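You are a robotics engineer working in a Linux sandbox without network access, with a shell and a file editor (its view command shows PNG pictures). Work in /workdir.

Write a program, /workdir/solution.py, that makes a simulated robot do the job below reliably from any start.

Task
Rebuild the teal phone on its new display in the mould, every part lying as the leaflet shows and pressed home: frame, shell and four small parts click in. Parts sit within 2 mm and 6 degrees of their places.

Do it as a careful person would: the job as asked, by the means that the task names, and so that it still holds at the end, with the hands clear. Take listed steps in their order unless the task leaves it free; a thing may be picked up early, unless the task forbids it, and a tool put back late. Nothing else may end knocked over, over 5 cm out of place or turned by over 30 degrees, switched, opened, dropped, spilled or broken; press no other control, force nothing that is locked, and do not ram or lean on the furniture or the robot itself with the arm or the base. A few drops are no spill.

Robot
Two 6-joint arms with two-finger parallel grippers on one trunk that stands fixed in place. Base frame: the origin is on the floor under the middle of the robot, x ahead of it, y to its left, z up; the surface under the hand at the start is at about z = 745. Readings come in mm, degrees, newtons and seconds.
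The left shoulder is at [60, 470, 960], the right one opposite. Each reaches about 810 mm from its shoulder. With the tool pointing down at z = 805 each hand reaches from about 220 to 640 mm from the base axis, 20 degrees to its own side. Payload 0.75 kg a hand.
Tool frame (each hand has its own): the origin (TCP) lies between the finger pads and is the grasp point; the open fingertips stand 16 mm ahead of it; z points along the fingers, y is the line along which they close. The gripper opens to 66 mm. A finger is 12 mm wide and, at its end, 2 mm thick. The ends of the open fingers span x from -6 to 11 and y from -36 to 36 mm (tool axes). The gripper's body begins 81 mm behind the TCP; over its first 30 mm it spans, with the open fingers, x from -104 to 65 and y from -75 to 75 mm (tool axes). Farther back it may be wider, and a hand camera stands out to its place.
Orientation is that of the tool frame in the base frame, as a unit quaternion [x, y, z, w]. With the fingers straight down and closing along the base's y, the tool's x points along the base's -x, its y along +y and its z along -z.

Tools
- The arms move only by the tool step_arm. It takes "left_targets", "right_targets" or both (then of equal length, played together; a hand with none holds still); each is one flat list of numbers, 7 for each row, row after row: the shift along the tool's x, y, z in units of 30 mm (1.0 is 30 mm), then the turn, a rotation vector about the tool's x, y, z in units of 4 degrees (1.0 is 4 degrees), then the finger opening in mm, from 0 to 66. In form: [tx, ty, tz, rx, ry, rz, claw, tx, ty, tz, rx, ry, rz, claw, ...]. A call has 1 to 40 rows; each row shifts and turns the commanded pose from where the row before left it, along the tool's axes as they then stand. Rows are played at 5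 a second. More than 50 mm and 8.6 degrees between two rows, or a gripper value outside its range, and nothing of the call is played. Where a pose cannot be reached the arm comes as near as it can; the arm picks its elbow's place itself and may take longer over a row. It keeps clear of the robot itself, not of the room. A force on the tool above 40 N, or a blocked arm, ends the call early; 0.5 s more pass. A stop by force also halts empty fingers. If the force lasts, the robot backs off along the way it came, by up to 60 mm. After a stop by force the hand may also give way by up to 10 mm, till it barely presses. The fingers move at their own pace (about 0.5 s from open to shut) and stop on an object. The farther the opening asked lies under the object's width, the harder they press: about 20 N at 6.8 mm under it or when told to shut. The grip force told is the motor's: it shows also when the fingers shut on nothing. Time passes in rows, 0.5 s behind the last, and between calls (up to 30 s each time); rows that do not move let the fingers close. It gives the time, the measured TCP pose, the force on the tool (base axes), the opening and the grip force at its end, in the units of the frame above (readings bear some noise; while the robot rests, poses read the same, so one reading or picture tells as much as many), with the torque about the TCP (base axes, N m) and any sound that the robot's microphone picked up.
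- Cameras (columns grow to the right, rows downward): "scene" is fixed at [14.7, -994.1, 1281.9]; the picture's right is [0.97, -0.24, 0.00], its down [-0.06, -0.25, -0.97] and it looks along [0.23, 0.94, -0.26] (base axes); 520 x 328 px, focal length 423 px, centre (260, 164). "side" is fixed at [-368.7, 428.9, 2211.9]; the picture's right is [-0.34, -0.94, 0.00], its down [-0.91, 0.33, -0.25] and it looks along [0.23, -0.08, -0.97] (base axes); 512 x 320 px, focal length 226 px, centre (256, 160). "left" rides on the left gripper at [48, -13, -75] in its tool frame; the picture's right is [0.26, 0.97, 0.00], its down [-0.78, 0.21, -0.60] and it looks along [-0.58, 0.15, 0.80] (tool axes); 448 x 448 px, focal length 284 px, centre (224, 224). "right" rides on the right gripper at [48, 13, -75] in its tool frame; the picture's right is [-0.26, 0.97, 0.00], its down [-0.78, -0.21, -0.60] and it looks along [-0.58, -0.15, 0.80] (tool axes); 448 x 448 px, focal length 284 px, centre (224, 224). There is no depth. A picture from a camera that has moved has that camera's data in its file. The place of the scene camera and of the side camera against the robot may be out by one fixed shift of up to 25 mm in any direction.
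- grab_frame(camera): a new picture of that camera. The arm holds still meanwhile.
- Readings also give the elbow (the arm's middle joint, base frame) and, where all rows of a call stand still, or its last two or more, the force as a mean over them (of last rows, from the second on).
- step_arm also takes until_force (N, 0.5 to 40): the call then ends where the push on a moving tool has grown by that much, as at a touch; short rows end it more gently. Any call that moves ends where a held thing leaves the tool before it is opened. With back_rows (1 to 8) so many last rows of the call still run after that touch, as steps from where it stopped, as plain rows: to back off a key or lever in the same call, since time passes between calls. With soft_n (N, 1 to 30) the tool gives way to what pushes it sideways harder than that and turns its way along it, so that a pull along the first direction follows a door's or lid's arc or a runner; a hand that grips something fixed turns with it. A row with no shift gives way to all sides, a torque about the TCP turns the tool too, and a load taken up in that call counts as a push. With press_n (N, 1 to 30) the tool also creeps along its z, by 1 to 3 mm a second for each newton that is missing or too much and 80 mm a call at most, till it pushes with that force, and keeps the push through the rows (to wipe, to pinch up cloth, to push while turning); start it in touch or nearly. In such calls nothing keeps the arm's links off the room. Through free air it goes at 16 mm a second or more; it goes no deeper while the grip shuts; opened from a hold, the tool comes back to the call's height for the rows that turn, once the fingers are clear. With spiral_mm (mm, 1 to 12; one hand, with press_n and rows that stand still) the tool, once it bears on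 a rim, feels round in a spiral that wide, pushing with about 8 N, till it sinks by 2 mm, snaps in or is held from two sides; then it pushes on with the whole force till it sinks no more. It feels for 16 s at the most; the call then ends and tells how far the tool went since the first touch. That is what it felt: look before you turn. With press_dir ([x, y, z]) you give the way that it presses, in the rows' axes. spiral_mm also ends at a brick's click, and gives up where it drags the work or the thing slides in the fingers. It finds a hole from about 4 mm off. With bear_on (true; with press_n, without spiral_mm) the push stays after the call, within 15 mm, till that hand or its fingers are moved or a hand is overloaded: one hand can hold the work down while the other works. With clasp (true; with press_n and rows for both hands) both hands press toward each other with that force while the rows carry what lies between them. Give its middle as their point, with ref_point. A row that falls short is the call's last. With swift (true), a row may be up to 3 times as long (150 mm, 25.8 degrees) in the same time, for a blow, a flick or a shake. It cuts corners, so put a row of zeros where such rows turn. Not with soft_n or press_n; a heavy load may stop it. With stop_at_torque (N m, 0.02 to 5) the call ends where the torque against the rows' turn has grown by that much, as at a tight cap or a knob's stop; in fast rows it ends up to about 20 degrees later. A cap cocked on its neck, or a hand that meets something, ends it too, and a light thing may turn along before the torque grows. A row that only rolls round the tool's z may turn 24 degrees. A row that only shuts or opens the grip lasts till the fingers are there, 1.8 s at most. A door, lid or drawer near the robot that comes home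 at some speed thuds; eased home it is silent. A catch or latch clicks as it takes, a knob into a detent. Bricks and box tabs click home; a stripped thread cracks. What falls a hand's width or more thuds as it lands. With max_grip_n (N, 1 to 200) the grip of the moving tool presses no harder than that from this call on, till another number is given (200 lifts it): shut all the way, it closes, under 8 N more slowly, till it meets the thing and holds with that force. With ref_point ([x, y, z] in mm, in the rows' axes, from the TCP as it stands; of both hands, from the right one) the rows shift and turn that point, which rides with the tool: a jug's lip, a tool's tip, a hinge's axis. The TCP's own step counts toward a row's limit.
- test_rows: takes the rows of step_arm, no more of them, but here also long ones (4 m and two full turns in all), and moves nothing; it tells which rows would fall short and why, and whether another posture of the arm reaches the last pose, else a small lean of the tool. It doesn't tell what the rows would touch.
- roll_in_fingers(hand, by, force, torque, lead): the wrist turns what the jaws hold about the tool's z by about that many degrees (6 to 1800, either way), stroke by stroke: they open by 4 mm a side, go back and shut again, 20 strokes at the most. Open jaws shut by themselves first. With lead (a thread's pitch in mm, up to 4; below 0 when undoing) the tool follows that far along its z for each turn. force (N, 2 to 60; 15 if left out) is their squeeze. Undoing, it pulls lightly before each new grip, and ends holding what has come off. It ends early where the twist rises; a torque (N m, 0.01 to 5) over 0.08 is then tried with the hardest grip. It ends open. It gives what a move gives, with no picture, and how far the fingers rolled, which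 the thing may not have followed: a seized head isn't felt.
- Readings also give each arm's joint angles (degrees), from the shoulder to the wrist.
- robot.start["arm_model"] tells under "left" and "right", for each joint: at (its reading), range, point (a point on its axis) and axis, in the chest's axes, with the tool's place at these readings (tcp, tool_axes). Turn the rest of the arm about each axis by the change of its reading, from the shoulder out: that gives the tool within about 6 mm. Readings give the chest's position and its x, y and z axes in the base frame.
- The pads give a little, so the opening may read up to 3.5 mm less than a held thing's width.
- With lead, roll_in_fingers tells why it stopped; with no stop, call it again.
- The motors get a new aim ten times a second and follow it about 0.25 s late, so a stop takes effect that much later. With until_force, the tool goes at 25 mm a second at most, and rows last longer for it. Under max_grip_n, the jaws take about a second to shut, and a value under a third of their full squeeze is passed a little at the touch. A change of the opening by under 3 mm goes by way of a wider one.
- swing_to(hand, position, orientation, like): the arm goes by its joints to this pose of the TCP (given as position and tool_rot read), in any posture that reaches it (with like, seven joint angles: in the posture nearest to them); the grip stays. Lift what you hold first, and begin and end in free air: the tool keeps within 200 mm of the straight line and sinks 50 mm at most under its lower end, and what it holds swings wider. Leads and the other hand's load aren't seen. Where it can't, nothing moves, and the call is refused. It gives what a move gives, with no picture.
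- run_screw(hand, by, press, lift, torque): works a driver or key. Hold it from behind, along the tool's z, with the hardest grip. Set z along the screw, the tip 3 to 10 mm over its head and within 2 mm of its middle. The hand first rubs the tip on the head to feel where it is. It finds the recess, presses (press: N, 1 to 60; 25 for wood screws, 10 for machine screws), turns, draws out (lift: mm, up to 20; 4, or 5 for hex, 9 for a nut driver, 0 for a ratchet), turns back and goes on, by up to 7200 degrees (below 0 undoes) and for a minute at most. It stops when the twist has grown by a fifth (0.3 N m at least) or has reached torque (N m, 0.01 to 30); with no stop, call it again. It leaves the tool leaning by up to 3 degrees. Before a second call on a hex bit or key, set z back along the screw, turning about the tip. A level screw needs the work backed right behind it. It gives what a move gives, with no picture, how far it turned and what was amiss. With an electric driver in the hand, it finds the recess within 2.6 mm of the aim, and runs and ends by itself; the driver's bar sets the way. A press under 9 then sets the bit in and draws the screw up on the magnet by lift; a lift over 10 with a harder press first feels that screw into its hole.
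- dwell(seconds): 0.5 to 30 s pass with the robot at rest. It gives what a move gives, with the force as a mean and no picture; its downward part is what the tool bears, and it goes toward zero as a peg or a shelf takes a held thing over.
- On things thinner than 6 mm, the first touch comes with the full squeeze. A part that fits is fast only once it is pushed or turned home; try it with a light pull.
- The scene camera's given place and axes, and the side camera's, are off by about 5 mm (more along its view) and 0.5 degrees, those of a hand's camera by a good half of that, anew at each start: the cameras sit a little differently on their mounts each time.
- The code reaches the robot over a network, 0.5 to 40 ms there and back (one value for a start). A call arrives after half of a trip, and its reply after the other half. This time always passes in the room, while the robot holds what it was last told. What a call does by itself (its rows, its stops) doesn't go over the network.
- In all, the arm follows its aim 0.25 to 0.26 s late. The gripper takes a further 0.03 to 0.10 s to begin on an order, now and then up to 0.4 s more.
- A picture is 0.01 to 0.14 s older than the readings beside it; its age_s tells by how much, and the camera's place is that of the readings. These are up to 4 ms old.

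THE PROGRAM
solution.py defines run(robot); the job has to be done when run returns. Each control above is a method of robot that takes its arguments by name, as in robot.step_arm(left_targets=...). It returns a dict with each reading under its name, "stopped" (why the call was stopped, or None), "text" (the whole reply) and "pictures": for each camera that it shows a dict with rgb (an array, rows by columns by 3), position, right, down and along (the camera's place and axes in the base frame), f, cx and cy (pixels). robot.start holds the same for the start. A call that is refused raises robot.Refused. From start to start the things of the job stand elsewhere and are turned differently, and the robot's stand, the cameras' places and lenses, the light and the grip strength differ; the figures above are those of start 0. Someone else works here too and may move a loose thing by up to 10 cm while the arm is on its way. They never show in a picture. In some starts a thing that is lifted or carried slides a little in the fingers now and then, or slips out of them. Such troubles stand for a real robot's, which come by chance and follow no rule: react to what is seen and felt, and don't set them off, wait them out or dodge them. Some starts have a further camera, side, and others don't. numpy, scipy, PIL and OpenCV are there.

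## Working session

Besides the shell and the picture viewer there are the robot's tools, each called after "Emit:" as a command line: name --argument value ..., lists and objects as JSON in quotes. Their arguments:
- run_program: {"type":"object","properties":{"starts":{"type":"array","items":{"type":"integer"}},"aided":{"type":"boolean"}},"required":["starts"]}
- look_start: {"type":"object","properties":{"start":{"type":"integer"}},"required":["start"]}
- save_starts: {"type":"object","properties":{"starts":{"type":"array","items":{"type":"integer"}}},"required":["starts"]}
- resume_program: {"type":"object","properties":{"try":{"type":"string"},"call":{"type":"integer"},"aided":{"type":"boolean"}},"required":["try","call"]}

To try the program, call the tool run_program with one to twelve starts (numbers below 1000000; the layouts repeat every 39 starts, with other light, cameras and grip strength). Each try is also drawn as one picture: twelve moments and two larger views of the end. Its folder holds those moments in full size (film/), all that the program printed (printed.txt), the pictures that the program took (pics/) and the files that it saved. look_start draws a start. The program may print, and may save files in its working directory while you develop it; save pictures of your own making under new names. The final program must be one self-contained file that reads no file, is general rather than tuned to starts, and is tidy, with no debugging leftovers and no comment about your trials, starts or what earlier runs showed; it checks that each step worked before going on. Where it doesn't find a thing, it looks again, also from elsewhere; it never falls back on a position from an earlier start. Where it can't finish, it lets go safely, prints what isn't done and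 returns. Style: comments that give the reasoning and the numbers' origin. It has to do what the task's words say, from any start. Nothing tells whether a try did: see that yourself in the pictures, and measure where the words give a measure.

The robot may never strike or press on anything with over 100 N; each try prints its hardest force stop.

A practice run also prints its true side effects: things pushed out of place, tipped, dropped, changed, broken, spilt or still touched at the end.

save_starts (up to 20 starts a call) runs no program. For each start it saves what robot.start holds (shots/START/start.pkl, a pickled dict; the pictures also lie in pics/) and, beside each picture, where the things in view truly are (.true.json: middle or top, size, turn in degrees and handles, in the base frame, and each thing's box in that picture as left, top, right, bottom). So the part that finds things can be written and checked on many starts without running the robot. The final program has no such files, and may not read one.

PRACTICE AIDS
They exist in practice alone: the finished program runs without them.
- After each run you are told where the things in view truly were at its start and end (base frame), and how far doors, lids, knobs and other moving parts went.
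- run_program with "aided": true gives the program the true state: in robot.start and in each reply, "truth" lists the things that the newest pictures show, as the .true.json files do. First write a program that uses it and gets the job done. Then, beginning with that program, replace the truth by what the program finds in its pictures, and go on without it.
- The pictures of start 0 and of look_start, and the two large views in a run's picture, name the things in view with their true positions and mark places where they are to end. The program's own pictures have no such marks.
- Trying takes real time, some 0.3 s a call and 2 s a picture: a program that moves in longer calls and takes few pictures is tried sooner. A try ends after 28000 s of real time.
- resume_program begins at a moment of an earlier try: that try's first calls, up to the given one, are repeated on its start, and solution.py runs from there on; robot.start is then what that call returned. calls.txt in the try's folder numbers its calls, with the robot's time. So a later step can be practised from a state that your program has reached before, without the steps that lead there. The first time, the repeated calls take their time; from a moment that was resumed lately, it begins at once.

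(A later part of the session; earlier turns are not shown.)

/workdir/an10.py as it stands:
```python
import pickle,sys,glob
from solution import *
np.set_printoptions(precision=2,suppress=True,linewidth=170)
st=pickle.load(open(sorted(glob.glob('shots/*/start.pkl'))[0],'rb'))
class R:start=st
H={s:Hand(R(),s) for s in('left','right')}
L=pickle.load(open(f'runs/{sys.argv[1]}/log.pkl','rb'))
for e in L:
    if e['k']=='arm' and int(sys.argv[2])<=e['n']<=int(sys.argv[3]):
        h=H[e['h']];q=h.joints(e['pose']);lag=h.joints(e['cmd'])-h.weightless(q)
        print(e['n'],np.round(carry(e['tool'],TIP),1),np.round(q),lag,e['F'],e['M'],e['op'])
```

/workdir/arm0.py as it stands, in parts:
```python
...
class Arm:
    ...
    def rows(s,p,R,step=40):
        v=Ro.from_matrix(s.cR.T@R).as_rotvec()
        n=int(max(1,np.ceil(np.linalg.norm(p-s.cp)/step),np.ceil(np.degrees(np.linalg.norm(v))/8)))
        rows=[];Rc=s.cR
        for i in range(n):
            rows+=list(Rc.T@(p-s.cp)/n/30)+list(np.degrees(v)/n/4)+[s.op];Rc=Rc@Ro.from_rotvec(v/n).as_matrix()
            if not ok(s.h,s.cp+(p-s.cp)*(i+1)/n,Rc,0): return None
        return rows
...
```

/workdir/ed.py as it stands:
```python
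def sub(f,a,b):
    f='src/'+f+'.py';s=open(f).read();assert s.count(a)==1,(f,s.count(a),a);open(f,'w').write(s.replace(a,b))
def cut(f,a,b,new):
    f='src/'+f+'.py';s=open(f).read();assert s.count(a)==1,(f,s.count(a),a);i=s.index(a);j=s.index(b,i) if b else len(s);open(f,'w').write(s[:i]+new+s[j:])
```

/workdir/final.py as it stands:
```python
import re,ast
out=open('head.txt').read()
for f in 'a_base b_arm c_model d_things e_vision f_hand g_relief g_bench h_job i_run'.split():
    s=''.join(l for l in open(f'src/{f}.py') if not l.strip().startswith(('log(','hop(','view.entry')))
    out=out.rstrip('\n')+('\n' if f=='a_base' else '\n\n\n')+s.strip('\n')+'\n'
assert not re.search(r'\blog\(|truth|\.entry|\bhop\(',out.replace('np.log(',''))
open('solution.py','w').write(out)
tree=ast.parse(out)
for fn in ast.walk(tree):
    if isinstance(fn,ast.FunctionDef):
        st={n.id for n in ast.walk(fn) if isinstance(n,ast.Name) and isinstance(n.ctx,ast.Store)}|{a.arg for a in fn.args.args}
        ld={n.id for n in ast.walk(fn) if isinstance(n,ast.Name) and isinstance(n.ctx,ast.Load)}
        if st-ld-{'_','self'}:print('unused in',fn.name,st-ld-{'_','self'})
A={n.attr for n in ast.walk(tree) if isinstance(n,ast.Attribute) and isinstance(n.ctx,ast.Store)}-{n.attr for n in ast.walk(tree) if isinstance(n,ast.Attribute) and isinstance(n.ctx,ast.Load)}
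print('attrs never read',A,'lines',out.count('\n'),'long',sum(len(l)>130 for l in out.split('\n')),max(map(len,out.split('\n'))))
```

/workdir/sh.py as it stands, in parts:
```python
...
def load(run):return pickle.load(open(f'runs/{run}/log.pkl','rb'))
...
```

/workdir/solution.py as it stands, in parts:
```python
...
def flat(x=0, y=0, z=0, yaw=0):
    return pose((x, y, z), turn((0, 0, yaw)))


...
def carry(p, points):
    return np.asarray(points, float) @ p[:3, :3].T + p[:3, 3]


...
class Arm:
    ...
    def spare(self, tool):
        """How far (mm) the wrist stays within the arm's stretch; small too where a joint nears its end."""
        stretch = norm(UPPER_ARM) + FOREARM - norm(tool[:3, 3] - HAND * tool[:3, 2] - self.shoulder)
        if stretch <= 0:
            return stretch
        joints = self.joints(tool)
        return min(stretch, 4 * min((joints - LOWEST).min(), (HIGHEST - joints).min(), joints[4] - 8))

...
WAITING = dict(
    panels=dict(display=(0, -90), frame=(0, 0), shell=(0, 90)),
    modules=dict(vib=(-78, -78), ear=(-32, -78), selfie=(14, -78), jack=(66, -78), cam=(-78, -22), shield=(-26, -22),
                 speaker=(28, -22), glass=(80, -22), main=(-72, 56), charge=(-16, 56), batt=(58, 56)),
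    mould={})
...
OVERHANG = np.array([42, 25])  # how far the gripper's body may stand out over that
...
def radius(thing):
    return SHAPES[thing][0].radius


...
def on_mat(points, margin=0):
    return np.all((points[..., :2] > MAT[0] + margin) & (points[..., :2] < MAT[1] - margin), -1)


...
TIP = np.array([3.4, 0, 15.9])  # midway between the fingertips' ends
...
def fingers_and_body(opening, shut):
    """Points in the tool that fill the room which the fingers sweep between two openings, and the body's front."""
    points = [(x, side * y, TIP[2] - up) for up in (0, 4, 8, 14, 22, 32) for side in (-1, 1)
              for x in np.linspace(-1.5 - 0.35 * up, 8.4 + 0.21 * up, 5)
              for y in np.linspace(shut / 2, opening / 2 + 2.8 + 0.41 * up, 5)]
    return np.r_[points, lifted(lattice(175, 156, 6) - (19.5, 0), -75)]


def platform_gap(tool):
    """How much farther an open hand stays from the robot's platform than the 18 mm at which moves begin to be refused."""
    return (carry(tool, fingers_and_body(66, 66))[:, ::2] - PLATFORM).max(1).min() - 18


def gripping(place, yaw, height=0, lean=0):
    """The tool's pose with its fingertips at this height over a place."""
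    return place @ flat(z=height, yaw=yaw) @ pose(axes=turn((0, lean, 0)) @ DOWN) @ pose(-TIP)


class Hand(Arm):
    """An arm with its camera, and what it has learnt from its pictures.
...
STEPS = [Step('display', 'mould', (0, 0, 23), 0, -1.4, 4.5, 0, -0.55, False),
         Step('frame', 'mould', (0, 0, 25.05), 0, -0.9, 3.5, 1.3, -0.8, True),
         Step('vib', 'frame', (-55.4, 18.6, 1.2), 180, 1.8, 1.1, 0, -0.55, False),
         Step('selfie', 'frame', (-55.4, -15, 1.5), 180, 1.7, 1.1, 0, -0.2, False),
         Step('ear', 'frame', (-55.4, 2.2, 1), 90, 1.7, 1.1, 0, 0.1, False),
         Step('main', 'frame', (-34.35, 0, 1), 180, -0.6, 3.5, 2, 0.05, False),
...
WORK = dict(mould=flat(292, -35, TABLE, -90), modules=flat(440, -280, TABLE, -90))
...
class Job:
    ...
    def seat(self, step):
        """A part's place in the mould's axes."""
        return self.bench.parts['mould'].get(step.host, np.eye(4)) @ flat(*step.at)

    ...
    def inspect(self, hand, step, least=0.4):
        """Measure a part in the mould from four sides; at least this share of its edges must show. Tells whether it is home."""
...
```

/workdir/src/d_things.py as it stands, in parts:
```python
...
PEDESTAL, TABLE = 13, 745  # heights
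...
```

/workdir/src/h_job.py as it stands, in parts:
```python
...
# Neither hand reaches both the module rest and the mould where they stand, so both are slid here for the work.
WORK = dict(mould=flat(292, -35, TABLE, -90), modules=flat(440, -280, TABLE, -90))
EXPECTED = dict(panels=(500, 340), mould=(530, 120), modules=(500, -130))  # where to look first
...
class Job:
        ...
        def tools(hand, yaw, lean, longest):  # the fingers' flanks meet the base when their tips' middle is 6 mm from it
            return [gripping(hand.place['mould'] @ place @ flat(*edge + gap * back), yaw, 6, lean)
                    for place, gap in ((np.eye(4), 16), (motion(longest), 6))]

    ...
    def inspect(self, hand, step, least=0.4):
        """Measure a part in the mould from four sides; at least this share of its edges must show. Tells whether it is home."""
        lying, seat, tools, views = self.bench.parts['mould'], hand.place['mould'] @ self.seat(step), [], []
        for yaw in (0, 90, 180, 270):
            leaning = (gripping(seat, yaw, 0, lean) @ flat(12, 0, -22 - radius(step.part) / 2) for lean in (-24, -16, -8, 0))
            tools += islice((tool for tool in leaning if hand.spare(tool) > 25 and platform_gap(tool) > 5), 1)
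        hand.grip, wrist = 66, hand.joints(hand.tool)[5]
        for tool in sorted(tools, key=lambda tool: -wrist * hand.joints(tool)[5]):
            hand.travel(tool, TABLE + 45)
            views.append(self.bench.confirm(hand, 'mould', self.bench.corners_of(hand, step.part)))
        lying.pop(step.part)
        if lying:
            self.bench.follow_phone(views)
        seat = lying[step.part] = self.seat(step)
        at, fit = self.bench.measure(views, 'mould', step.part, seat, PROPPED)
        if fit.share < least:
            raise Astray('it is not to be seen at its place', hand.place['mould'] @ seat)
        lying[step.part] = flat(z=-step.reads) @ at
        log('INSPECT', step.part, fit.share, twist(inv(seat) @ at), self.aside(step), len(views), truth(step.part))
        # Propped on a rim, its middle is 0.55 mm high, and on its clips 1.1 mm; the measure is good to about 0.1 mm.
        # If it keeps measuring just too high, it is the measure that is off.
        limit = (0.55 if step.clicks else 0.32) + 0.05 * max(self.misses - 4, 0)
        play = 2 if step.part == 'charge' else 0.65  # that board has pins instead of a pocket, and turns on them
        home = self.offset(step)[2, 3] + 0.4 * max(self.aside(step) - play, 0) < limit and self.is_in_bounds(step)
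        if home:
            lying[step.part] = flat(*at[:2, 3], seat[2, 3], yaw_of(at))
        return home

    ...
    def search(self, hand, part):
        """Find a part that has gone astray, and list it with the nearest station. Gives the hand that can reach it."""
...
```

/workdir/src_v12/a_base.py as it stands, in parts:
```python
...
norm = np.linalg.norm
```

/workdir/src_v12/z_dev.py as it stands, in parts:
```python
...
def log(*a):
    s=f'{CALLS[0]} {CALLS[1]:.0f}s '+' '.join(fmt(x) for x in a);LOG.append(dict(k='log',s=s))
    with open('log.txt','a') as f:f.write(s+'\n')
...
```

Emit:
run_program --starts '[4,10,1,35]' --aided true

```text
start 4: the program ran to its end; ended at 237 s after 225 calls; force stops 0; side effects: none; picture: runs/045_start4/film.png
truly, at the start (base frame, mm): small display middle [439.0, 293.0, 759.0], turned -81.0 degrees; earpiece middle [417.0, -122.0, 760.0], turned -82.0 degrees; selfie camera middle [423.0, -168.0, 760.0], turned -82.0 degrees; vibration motor middle [410.0, -77.0, 760.0], turned -82.0 degrees; main board middle [544.0, -64.0, 759.0], turned -82.0 degrees; charging board middle [551.0, -120.0, 760.0], turned -82.0 degrees; slim battery middle [562.0, -193.0, 760.0], turned -82.0 degrees; mid frame middle [528.0, 307.0, 760.0], turned -81.0 degrees; main camera middle [466.0, -69.0, 760.0], turned -82.0 degrees; shield lid middle [473.0, -121.0, 759.0], turned -82.0 degrees; loudspeaker middle [480.0, -174.0, 760.0], turned -82.0 degrees; teal phone shell middle [617.0, 321.0, 762.0], turned -81.0 degrees; camera glass middle [488.0, -225.0, 759.0], turned -82.0 degrees; panel rest middle [528.0, 307.0, 751.0], turned -81.0 degrees; module rest middle [498.0, -143.0, 751.0], turned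 -82.0 degrees; display mould middle [510.0, 105.0, 758.0], turned -90.0 degrees
truly, at the end (base frame, mm): small display middle [439.0, 293.0, 759.0], turned -81.0 degrees; main board middle [557.0, -77.0, 759.0], turned -87.0 degrees; charging board middle [560.0, -133.0, 760.0], turned -87.0 degrees; slim battery middle [565.0, -207.0, 760.0], turned -87.0 degrees; mid frame middle [528.0, 307.0, 760.0], turned -81.0 degrees; shield lid middle [482.0, -127.0, 759.0], turned -87.0 degrees; teal phone shell middle [617.0, 321.0, 762.0], turned -81.0 degrees; panel rest middle [528.0, 307.0, 751.0], turned -81.0 degrees; module rest middle [505.0, -152.0, 751.0], turned -87.0 degrees; display mould middle [511.0, 102.0, 758.0], turned -92.0 degrees; red phone middle [650.0, -675.0, 785.0], turned -90.0 degrees

start 10: the program ran to its end; ended at 210 s after 209 calls; force stops 0; side effects: none; picture: runs/045_start10/film.png
truly, at the start (base frame, mm): small display middle [474.0, 332.0, 759.0], turned -101.0 degrees; earpiece middle [344.0, -70.0, 760.0], turned -91.0 degrees; selfie camera middle [343.0, -116.0, 760.0], turned -91.0 degrees; vibration motor middle [344.0, -24.0, 760.0], turned -91.0 degrees; main board middle [478.0, -33.0, 759.0], turned -91.0 degrees; charging board middle [477.0, -89.0, 760.0], turned -91.0 degrees; headphone jack middle [342.0, -168.0, 760.0], turned -91.0 degrees; slim battery middle [476.0, -163.0, 760.0], turned -91.0 degrees; mid frame middle [563.0, 315.0, 760.0], turned -101.0 degrees; main camera middle [400.0, -26.0, 760.0], turned -91.0 degrees; shield lid middle [399.0, -78.0, 759.0], turned -91.0 degrees; loudspeaker middle [398.0, -132.0, 760.0], turned -91.0 degrees; teal phone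 shell middle [651.0, 297.0, 762.0], turned -101.0 degrees; camera glass middle [397.0, -184.0, 759.0], turned -91.0 degrees; panel rest middle [563.0, 315.0, 751.0], turned -101.0 degrees; module rest middle [421.0, -104.0, 751.0], turned -91.0 degrees
truly, at the end (base frame, mm): small display middle [474.0, 332.0, 759.0], turned -101.0 degrees; main board middle [495.0, -50.0, 759.0], turned -97.0 degrees; slim battery middle [480.0, -179.0, 760.0], turned -97.0 degrees; mid frame middle [563.0, 315.0, 760.0], turned -101.0 degrees; shield lid middle [412.0, -87.0, 759.0], turned -97.0 degrees; teal phone shell middle [651.0, 297.0, 762.0], turned -101.0 degrees; panel rest middle [563.0, 315.0, 751.0], turned -101.0 degrees; module rest middle [431.0, -115.0, 751.0], turned -97.0 degrees; display mould middle [512.0, 98.0, 758.0], turned -91.0 degrees; red phone middle [650.0, -675.0, 785.0], turned -90.0 degrees

start 1: the program ran to its end; ended at 228 s after 223 calls; force stops 0; side effects: none; picture: runs/045_start1/film.png
truly, at the start (base frame, mm): small display middle [445.0, 420.0, 759.0], turned -94.0 degrees; earpiece middle [452.0, -80.0, 760.0], turned -66.0 degrees; selfie camera middle [470.0, -122.0, 760.0], turned -66.0 degrees; vibration motor middle [433.0, -37.0, 760.0], turned -66.0 degrees; main board middle [558.0, 11.0, 759.0], turned -66.0 degrees; charging board middle [581.0, -40.0, 760.0], turned -66.0 degrees; headphone jack middle [491.0, -169.0, 760.0], turned -66.0 degrees; slim battery middle [611.0, -108.0, 760.0], turned -66.0 degrees; mid frame middle [535.0, 414.0, 760.0], turned -94.0 degrees; main camera middle [484.0, -15.0, 760.0], turned -66.0 degrees; shield lid middle [505.0, -62.0, 759.0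], turned -66.0 degrees; loudspeaker middle [527.0, -112.0, 760.0], turned -66.0 degrees; teal phone shell middle [625.0, 407.0, 762.0], turned -94.0 degrees; camera glass middle [548.0, -159.0, 759.0], turned -66.0 degrees; module rest middle [536.0, -77.0, 751.0], turned -66.0 degrees; display mould middle [560.0, 205.0, 758.0], turned -90.0 degrees
truly, at the end (base frame, mm): small display middle [445.0, 420.0, 759.0], turned -94.0 degrees; main board middle [562.0, -11.0, 759.0], turned -73.0 degrees; slim battery middle [601.0, -135.0, 760.0], turned -73.0 degrees; mid frame middle [535.0, 414.0, 760.0], turned -94.0 degrees; teal phone shell middle [625.0, 407.0, 762.0], turned -94.0 degrees; panel rest middle [535.0, 414.0, 751.0], turned -94.0 degrees; display mould middle [562.0, 203.0, 758.0], turned -92.0 degrees; module rest middle [530.0, -97.0, 751.0], turned -73.0 degrees; red phone middle [700.0, -575.0, 785.0], turned -90.0 degrees

start 35: the program ran to its end; ended at 265 s after 254 calls; force stops 0; side effects: none; picture: runs/045_start35/film.png
truly, at the start (base frame, mm): small display middle [465.0, 351.0, 759.0], turned -94.0 degrees; earpiece middle [429.0, -131.0, 760.0], turned -103.0 degrees; selfie camera middle [418.0, -176.0, 760.0], turned -103.0 degrees; vibration motor middle [439.0, -86.0, 760.0], turned -103.0 degrees; main board middle [568.0, -122.0, 759.0], turned -103.0 degrees; charging board middle [556.0, -177.0, 760.0], turned -103.0 degrees; headphone jack middle [407.0, -227.0, 760.0], turned -103.0 degrees; slim battery middle [539.0, -249.0, 760.0], turned -103.0 degrees; mid frame middle [555.0, 345.0, 760.0], turned -94.0 degrees; main camera middle [494.0, -99.0, 760.0], turned -103.0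 degrees; shield lid middle [482.0, -150.0, 759.0], turned -103.0 degrees; loudspeaker middle [470.0, -202.0, 760.0], turned -103.0 degrees; teal phone shell middle [645.0, 339.0, 762.0], turned -94.0 degrees; camera glass middle [458.0, -253.0, 759.0], turned -103.0 degrees; display mould middle [510.0, 105.0, 758.0], turned -90.0 degrees; module rest middle [498.0, -180.0, 751.0], turned -103.0 degrees
truly, at the end (base frame, mm): small display middle [465.0, 351.0, 759.0], turned -94.0 degrees; main board middle [568.0, -122.0, 759.0], turned -102.0 degrees; charging board middle [557.0, -177.0, 760.0], turned -102.0 degrees; headphone jack middle [408.0, -231.0, 760.0], turned -102.0 degrees; slim battery middle [541.0, -249.0, 760.0], turned -102.0 degrees; mid frame middle [555.0, 345.0, 760.0], turned -94.0 degrees; shield lid middle [482.0, -152.0, 759.0], turned -102.0 degrees; teal phone shell middle [645.0, 339.0, 762.0], turned -94.0 degrees; panel rest middle [555.0, 345.0, 751.0], turned -94.0 degrees; module rest middle [498.0, -182.0, 751.0], turned -102.0 degrees; display mould middle [512.0, 101.0, 758.0], turned -92.0 degrees; red phone middle [650.0, -675.0, 785.0], turned -90.0 degrees
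```

```bash
cd /workdir; cat > an12.py <<'E'
import re,sys,glob,numpy as np
for d in sorted(glob.glob(f'runs/{sys.argv[1]}_*')):
    print(d);rows=[]
    def flush():
        if rows:
            r=np.array(rows);print('      steps',len(r),'maxF %.0f'%np.linalg.norm(r[:,6:9],axis=1).max(),'Fz %.0f'%r[:,8].max(),'missz %.1f..%.1f'%(r[:,2].min(),r[:,2].max()),'last miss',r[-1,:3]);rows.clear()
    for l in open(d+'/log.txt'):
        if 'plough' in l:rows.append([float(x) for x in re.findall(r'-?[\d.]+',l[l.index('['):])])
        elif re.search('shove|TROUBLE|NEAR|FINISH|SHOVE|CRASH|STUCK',l):flush();print('  ',l.replace('np.float64','').strip()[:140])
E
python3 an12.py 045
```

```text
runs/045_start1
   88 101s FINISH
   97 109s shove right ((180.0), -20, 320) [237.4 -250.8] 3.21 -0.64 [322.0 -133.2 748.6] 44.77 36.67
      steps 27 maxF 18 Fz 4 missz -0.9..2.5 last miss [ 0.17 -0.89 -0.47]
   142 151s shove left ((-90.0), -15, 60) [-0.85 -256.2] -0.41 0.02 [223.1 205.3 749.5] -0.21 -1.13
      steps 11 maxF 18 Fz 9 missz -0.8..1.0 last miss [ 1.65  0.95 -0.39]
   170 178s shove left ((90.0), -15, 320) [-3.60 -193.6] -0.75 -0.59 [285.9 207.6 749.1] 2.58 -2.77
      steps 23 maxF 24 Fz 16 missz -0.8..2.2 last miss [0.18 0.91 0.22]
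   223 228s FINISHED
runs/045_start10
   84 92s FINISH
   93 100s shove right ((180.0), -20, 320) [152.2 -228.9] 0.66 0.14 [272.7 -142.9 748.9] -0.27 -0.42
      steps 19 maxF 12 Fz 3 missz -0.5..2.9 last miss [-0.37 -0.48 -0.3 ]
   131 136s shove left ((-90.0), -15, 60) [-1.39 -230.4] -1.02 -0.83 [224.5 119.8 749.7] 0.22 2.83
      steps 10 maxF 22 Fz 14 missz -1.4..1.0 last miss [-0.37  0.06 -0.7 ]
   158 161s shove left ((90.0), -20, 320) [0.96 -163.4] -2.38 0.02 [291.8 118.8 751.5] 3.66 -5.22
      steps 20 maxF 13 Fz 4 missz -0.4..2.0 last miss [ 0.12  0.13 -0.37]
   209 210s FINISHED
runs/045_start35
   25 23s NEAR
   81 91s FINISH
   90 102s shove right ((0.0), 10, 320) [153.0 -239.6] 0.45 -0.33 [276.7 -158.4 750.3] 0.96 -15.88
      steps 14 maxF 27 Fz 17 missz -0.6..2.9 last miss [-0.78 -0.06  0.08]
   127 142s shove right ((0.0), 10, 320) [42.6 -239.7] -0.50 0.31 [279.2 -47.7 750.0] 0.57 -17.67
      steps 8 maxF 14 Fz 5 missz 0.6..2.3 last miss [-0.48 -0.49  0.74]
   153 169s shove left ((-90.0), -15, 60) [-1.72 -237.7] -1.09 0.05 [211.2 119.9 752.2] -0.50 -2.79
      steps 6 maxF 27 Fz 18 missz -3.3..1.1 last miss [ 6.04  5.02 -3.33]
   176 193s shove left ((-90.0), -10, 60) [1.82 -205.1] -3.06 -0.03 [244.5 118.7 751.4] 0.59 1.35
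      steps 10 maxF 28 Fz 19 missz -3.1..0.9 last miss [ 5.62  5.3  -3.08]
   203 218s shove left ((90.0), -20, 320) [0.79 -149.3] -1.67 -0.70 [299.3 117.4 750.8] 11.37 4.98
      steps 19 maxF 15 Fz 7 missz -0.3..1.9 last miss [-0.43  0.27 -0.31]
   254 265s FINISHED
runs/045_start4
   25 24s NEAR
   82 94s FINISH
   91 103s shove right ((180.0), -20, 320) [142.2 -226.8] 2.83 0.09 [279.8 -133.2 749.7] 4.84 5.24
      steps 18 maxF 12 Fz 3 missz -0.4..2.7 last miss [-1.33  0.73 -0.13]
   127 139s shove left ((-90.0), -20, 60) [-0.59 -229.5] -0.64 0.17 [213.1 111.9 750.3] 1.37 1.55
      steps 7 maxF 27 Fz 18 missz -4.0..0.5 last miss [ 9.87  4.44 -3.99]
   151 165s shove left ((-90.0), -10, 60) [0.60 -192.1] -1.76 0.21 [250.5 110.9 749.8] 0.46 1.65
      steps 10 maxF 24 Fz 16 missz -3.1..1.1 last miss [ 1.78  2.98 -2.84]
   177 190s shove left ((90.0), -20, 320) [-0.91 -132.1] -1.16 -0.33 [310.0 112.3 749.8] 21.15 18.51
      steps 17 maxF 11 Fz 3 missz -0.5..2.2 last miss [-0.08  0.58 -0.5 ]
   225 237s FINISHED
```

```bash
cd /workdir; python3 an10.py 045_start35 96 106 | cut -c1-150; python3 an10.py 045_start1 170 194 | cut -c1-150; cp -r src src_v13; python3 final.py && python3 chk.py; awk 'length>130' solution.py
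```

```text
96 [ 279.  -106.   749.1] [ 56.  29. 111.  15.  32. 144.] [ 1.29  0.62 -0.84  0.35 -0.19 -0.28] [ -2.3 -11.3   4.2] [ 0.01 -0.16 -0.26] 65.8
97 [278.4 -97.4 749.6] [ 57.  30. 109.  15.  33. 145.] [ 1.18  0.75 -1.11  0.2   0.24 -0.18] [-2.6 -9.4  2.4] [-0.05 -0.04 -0.09] 65.8
98 [278.1 -89.2 749.8] [ 58.  31. 107.  14.  34. 146.] [ 1.05  0.73 -1.03  0.28  0.   -0.16] [-4.1 -8.1  2.3] [ 0.22 -0.02 -0.06] 65.8
99 [279.2 -80.9 750.4] [ 58.  32. 105.  14.  35. 148.] [ 0.96  0.83 -1.12  0.61  0.14 -0.54] [ -5.1 -13.7   9.2] [-0.1  -0.31 -0.17] 65.8
100 [280.3 -72.5 750.6] [ 59.  33. 103.  14.  36. 148.] [ 1.1   0.65 -0.79  0.41 -0.33 -0.15] [ -3.3 -10.    2.2] [-0.02  0.01 -0.06] 65.8
101 [280.4 -64.1 751.1] [ 59.  34. 101.  13.  37. 149.] [ 1.09  0.77 -0.87  0.48 -0.32 -0.25] [ -3.4 -10.2   2. ] [ 0.06 -0.01 -0.01] 65.8
102 [280.6 -54.8 750.5] [ 60.  35.  99.  13.  38. 150.] [ 1.03  0.68 -0.78  0.56 -0.28 -0.4 ] [ -2.7 -11.6   3.4] [-0.27 -0.02 -0.09] 65.8
103 [280.4 -46.8 750.9] [ 60.  36.  97.  13.  39. 151.] [ 1.15  0.82 -1.    0.03 -0.13  0.26] [-2.6 -9.2  0.4] [ 0.1   0.   -0.06] 65.8
104 [281.5 -38.1 750.4] [ 61.  37.  95.  13.  40. 151.] [ 1.18  0.76 -0.95  0.1  -0.08  0.2 ] [ -4.  -20.   17.1] [0.09 0.39 0.29] 65.8
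105 [281.9 -38.  750.6] [ 61.  37.  95.  12.  40. 152.] [-0.07 -0.04  0.14  0.39 -0.14 -0.37] [ 1.9  2.4 -1.7] [-0.13  0.12 -0.02] 65.8
106 [282.6 -38.1 752.7] [ 61.  37.  95.  12.  40. 151.] [ 0.1  -1.07  0.17  0.08 -0.04 -0.01] [ 3.2  5.5 -4.1] [ 0.09 -0.03 -0.08] 65.8
170 [285.9 207.6 749.1] [-57.  21. 128.  33.  23. -79.] [-0.14  0.69  0.3   0.08 -0.29 -0.05] [ 1.2 -1.5  2.5] [0.17 0.08 0.1 ] 65.8
171 [293.8 208.8 747.2] [-55.  22. 128.  32.  23. -76.] [-0.    0.67 -0.49  0.18  0.4  -0.32] [-3.3  5.   2. ] [-0.19 -0.02 -0.1 ] 65.8
172 [296.6 204.9 746.9] [-55.  23. 126.  31.  23. -75.] [ 1.11  0.65 -0.64  0.55  0.13  0.19] [-9.2  5.   4.5] [-0.2   0.03 -0.02] 65.8
173 [305.3 203.5 747.1] [-54.  23. 125.  29.  24. -70.] [ 1.67  0.64 -0.61  1.44 -0.12 -0.93] [-8.5  5.   1.9] [-0.15 -0.05 -0.15] 65.8
174 [318.  204.9 747. ] [-52.  24. 123.  29.  24. -68.] [ 1.84  0.6  -0.87  0.33  0.17  0.38] [-10.2   2.7   2.8] [-0.04  0.21  0.22] 65.8
175 [330.3 207.5 747.5] [-50.  24. 122.  27.  24. -65.] [ 1.39  0.66 -0.98  0.45  0.22 -0.21] [-9.3  5.9  2.7] [-0.19  0.06 -0.18] 65.8
176 [339.6 206.  747.8] [-49.  25. 120.  26.  24. -63.] [ 1.24  0.61 -0.9   0.79  0.34 -0.67] [-8.2  4.3  1.9] [-0.13 -0.09 -0.15] 65.8
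177 [348.  206.3 748.8] [-48.  26. 119.  25.  25. -61.] [ 1.18  0.74 -0.95  0.91  0.16 -0.78] [-7.6  4.2  1.4] [-0.15 -0.01 -0.09] 65.8
178 [356.9 204.7 748.6] [-47.  26. 117.  25.  26. -60.] [ 1.33  0.65 -0.91  0.46  0.26 -0.15] [-7.5  4.   2.3] [-0.17  0.11 -0.09] 65.8
179 [365.3 204.7 749.2] [-46.  27. 116.  24.  26. -57.] [ 1.31  0.75 -0.97  0.68  0.24 -0.52] [-16.5   7.   15.5] [-0.79  0.15 -0.39] 65.8
180 [374.  204.3 750.1] [-45.  28. 114.  23.  27. -56.] [ 1.45  0.62 -0.84  0.47 -0.01 -0.04] [-8.7  4.4  1.8] [-0.11 -0.1  -0.02] 65.8
181 [383.5 204.9 749.9] [-44.  28. 113.  22.  27. -54.] [ 1.29  0.65 -0.88  0.63  0.05 -0.36] [-7.4  3.7  2.4] [-0.1  -0.14 -0.1 ] 65.8
182 [392.5 203.7 750.1] [-43.  29. 111.  21.  28. -52.] [ 1.31  0.64 -0.72  0.82 -0.1  -0.47] [-8.5  3.8  1.2] [-0.07 -0.12 -0.03] 65.8
183 [400.7 204.  749.7] [-42.  30. 110.  20.  29. -50.] [ 1.25  0.65 -0.76  1.13 -0.14 -0.82] [-8.9  4.9  1.6] [-0.12 -0.14 -0.13] 65.8
184 [409.  203.4 749.2] [-42.  31. 108.  19.  29. -49.] [ 1.36  0.68 -0.94  0.9   0.05 -0.52] [-9.9  3.   2.2] [0.03 0.13 0.06] 65.8
185 [419.  203.6 749.9] [-41.  32. 106.  19.  30. -48.] [ 1.35  0.82 -1.12  0.44  0.3  -0.16] [-8.4  4.   1.3] [-0.14 -0.21 -0.01] 65.8
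186 [427.5 203.5 749.9] [-40.  32. 105.  18.  30. -46.] [ 1.3   0.91 -1.24  0.59  0.36 -0.48] [-9.5  4.3  2.4] [-0.12 -0.04 -0.17] 65.8
187 [436.9 202.2 749.4] [-39.  34. 102.  17.  31. -45.] [ 1.34  0.67 -0.82  0.74  0.01 -0.43] [-10.1   3.3   2.5] [-0.12 -0.07 -0.1 ] 65.8
188 [445.7 203.5 749.6] [-38.  34. 101.  17.  32. -43.] [ 1.19  0.77 -0.96  0.82  0.06 -0.44] [-9.3  3.5  0.7] [-0.14 -0.13 -0.14] 65.8
189 [454.2 202.5 749.4] [-38.  35.  99.  16.  33. -42.] [ 1.26  0.71 -0.86  0.73 -0.08 -0.25] [-9.4  5.6  1.4] [-0.16 -0.1   0.09] 65.8
190 [463.4 202.2 749.8] [-37.  36.  97.  16.  34. -42.] [ 1.44  0.74 -0.9  -0.08 -0.08  0.29] [-9.4  4.3  2. ] [-0.08 -0.14 -0.06] 65.8
191 [472.  202.1 749.8] [-36.  37.  95.  16.  35. -40.] [ 1.4   0.77 -0.94  0.   -0.06  0.25] [-9.9  4.3  0.9] [-0.09 -0.17 -0.13] 65.8
192 [480.7 201.9 749.8] [-36.  38.  93.  15.  36. -39.] [ 1.33  0.78 -0.89  0.27 -0.16 -0.09] [-9.2  4.4  1.5] [-0.12 -0.17 -0.14] 65.8
193 [489.4 201.  749.5] [-35.  39.  91.  14.  37. -38.] [ 1.37  0.73 -0.86  0.35 -0.13 -0.27] [-12.7   4.8   3.7] [-0.12  0.16 -0.3 ] 65.8
194 [491.2 201.5 750.1] [-35.  39.  90.  14.  37. -38.] [-0.18 -0.02  0.18  0.07  0.01  0.11] [ 2.6 -1.1 -1. ] [0.06 0.13 0.03] 65.8
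attrs never read set() lines 2077 long 0 130
attrs {'_replace', 'CORNER', 'SIZE'}
unused ['run']
```

```bash
cd /workdir; cat > t_off3.py <<'E'
import pickle,glob
from solution import *
st=pickle.load(open(sorted(glob.glob('shots/*/start.pkl'))[0],'rb'))
class R:start=st
J=Job(R())
for x,y in((255,-45),(292,-35),(320,-20)):
    out=[]
    for step in STEPS:
        hand=J.left if step.part in WAITING['panels'] else J.right
        hand.place['mould']=flat(x,y if hand is J.right else -45,745,-90)
        J.bench.parts['mould'][step.part]=J.seat(step);seat=hand.place['mould']@J.seat(step);n=[];o=[]
        for yaw in(0,90,180,270):
            T=[(l,gripping(seat,yaw,0,l)@flat(12,0,-22-radius(step.part)/2)) for l in(-24,-16,-8,0)]
            def old(t):
                p=carry(t,fingers_and_body(66,66));return np.all(on_mat(p,-OVERHANG)|(p[:,2]>858))
            n.append(next((l for l,t in T if hand.spare(t)>25 and platform_gap(t)>5),None));o.append(next((l for l,t in T if hand.spare(t)>25 and old(t)),None))
        out.append(f'{step.part}{n}'+(f'!old{o}' if n!=o else ''))
    print(x,y,*out)
E
python3 t_off3.py; timeout 100 python3 t_off.py | tail -12 | cut -c1-160
```

```text
255 -45 display[-24, -16, 0, -8]!old[-24, -24, 0, -8] frame[-24, -16, 0, -8]!old[-24, -24, 0, -8] vib[-8, -16, -16, -24]!old[-8, -16, -24, -24] selfie[None, -8, None, -24]!old[-8, -16, -16, -24] ear[-8, -16, -16, -24]!old[-8, -16, -24, -24] main[-16, -24, -24, -24]!old[-16, -16, -24, -24] shield[None, -16, None, -24]!old[-16, -16, -16, -24] cam[-16, -16, -16, -24]!old[-16, -16, -24, -24] charge[-16, -16, -16, -24]!old[-24, -16, -24, -24] speaker[None, -8, None, -24]!old[-16, -16, -16, -24] jack[-16, -16, -16, -24]!old[-24, -16, -24, -24] batt[-24, -24, -24, -24] shell[-24, -16, 0, -8]!old[-24, -24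, 0, -8] glass[-16, -16, -16, -24]!old[-16, -16, -24, -24]
292 -35 display[-24, -24, 0, 0] frame[-24, -24, 0, 0] vib[0, -16, -24, -8]!old[0, -24, -24, -8] selfie[-8, -16, -16, -16]!old[-8, -16, -24, -16] ear[0, -16, -24, -8]!old[0, -24, -24, -8] main[-8, -24, -24, -16] shield[-8, -16, -24, -24] cam[-8, -16, -24, -16]!old[-8, -24, -24, -16] charge[-24, -16, -24, -24]!old[-24, -24, -24, -24] speaker[-16, -16, -16, -24]!old[-24, -16, -24, -24] jack[-24, -16, -24, -24]!old[-24, -24, -24, -24] batt[-16, -24, -24, -24] shell[-24, -24, 0, 0] glass[-8, -16, -24, -16]!old[-8, -24, -24, -16]
320 -20 display[-24, -24, None, None] frame[-24, -24, None, None] vib[None, -24, -24, None] selfie[0, -16, -24, 0]!old[0, -24, -24, 0] ear[0, -24, -24, 0] main[0, -24, -24, -8] shield[0, -16, -24, -8]!old[0, -24, -24, -8] cam[0, -24, -24, 0] charge[-24, -24, -24, -24] speaker[-24, -16, -24, -24]!old[-24, -24, -24, -24] jack[-24, -24, -24, -24] batt[-8, -24, -24, -24] shell[-24, -24, None, None] glass[0, -24, -24, 0]
vib pick pick pick pick pick pick pick pick pick pick pick pick pick pick (np.float64(0.0), np.float64(0.0)) True
selfie travel pick pick pick pick pick pick pick pick pick pick pick pick pick (np.float64(0.0), np.float64(0.0)) True
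ear pick pick pick pick pick pick pick pick pick pick pick pick pick pick (np.float64(0.0), np.float64(0.0)) True
main pick pick pick pick pick pick pick pick pick pick pick pick pick pick (np.float64(0.0), np.float64(0.0)) True
shield pick pick pick pick pick pick pick pick pick pick pick pick pick pick (np.float64(0.0), np.float64(0.0)) True
cam pick pick pick pick pick pick pick pick pick pick pick pick pick pick (np.float64(0.0), np.float64(0.0)) True
charge pick pick pick pick pick pick pick pick pick pick pick pick pick pick (np.float64(0.0), np.float64(0.0)) True
speaker pick pick pick pick pick pick pick pick pick pick pick pick pick pick (np.float64(0.0), np.float64(0.0)) True
jack pick pick pick pick pick pick pick pick pick pick pick pick pick pick (np.float64(0.0), np.float64(0.0)) True
batt pick pick pick pick pick pick pick pick pick pick pick pick pick pick (np.float64(0.0), np.float64(0.0)) True
shell pick pick pick travel pick pick pick pick travel travel travel travel pick travel (np.float64(0.0), np.float64(0.0)) True
glass pick pick pick pick pick pick there  pick pick pick pick pick pick pick (np.float64(0.0), np.float64(0.0)) True
```

```bash
cd /workdir; cat > e17.py <<'E'
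from ed import *
sub('h_job','''            leaning = (gripping(seat, yaw, 0, lean) @ flat(12, 0, -22 - radius(step.part) / 2) for lean in (-24, -16, -8, 0))
            tools += islice((tool for tool in leaning if hand.spare(tool) > 25 and platform_gap(tool) > 5), 1)
''','''            for lean in (-24, -16, -8, 0):  # the lower the view, the better it shows heights
                tool = gripping(seat, yaw, 0, lean) @ flat(12, 0, -22 - radius(step.part) / 2)
                if hand.spare(tool) > 25 and (not lean or platform_gap(tool) > 5):
                    tools.append(tool)
                    break
''')
sub('h_job','flat(292, -35, TABLE, -90)','flat(289, -37, TABLE, -90)')
E
python3 e17.py; grep -n islice src/*.py | cut -c1-120; python3 final.py && python3 chk.py
```

```text
src/a_base.py:5:from itertools import islice, product, takewhile
src/h_job.py:319:            goals = (goal for spot in islice(clearings, 0, None, 3) if relief.is_on_table(spot)
attrs never read set() lines 2080 long 0 130
attrs {'_replace', 'CORNER', 'SIZE'}
unused ['run']
```

```bash
cd /workdir; cp solution.py final_v3.py; rm -rf src_v13; cp -r src src_v13; grep -n -A16 "def inspect" solution.py; python3 - <<'E'
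import pickle,glob
from solution import *
st=pickle.load(open(sorted(glob.glob('shots/*/start.pkl'))[0],'rb'))
class R:start=st
class Done(Exception):pass
J=Job(R())
def trav(self,goal,*a,**k):print(np.round(carry(goal,TIP)));raise Done
Hand.travel=trav
J.right.place['mould']=WORK['mould'];J.bench.parts['mould']['frame']=J.seat(STEPS[1])
try:J.inspect(J.right,STEPS[2])
except Done:print('ok')
E
```

```text
1863:    def inspect(self, hand, step, least=0.4):
1864-        """Measure a part in the mould from four sides; at least this share of its edges must show. Tells whether it is home."""
1865-        lying, seat, tools, views = self.bench.parts['mould'], hand.place['mould'] @ self.seat(step), [], []
1866-        for yaw in (0, 90, 180, 270):
1867-            for lean in (-24, -16, -8, 0):  # the lower the view, the better it shows heights
1868-                tool = gripping(seat, yaw, 0, lean) @ flat(12, 0, -22 - radius(step.part) / 2)
1869-                if hand.spare(tool) > 25 and (not lean or platform_gap(tool) > 5):
1870-                    tools.append(tool)
1871-                    break
1872-        hand.grip, wrist = 66, hand.joints(hand.tool)[5]
1873-        for tool in sorted(tools, key=lambda tool: -wrist * hand.joints(tool)[5]):
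1874-            hand.travel(tool, TABLE + 45)
1875-            views.append(self.bench.confirm(hand, 'mould', self.bench.corners_of(hand, step.part)))
1876-        lying.pop(step.part)
1877-        if lying:
1878-            self.bench.follow_phone(views)
1879-        seat = lying[step.part] = self.seat(step)
[308.  30. 796.]
ok
```

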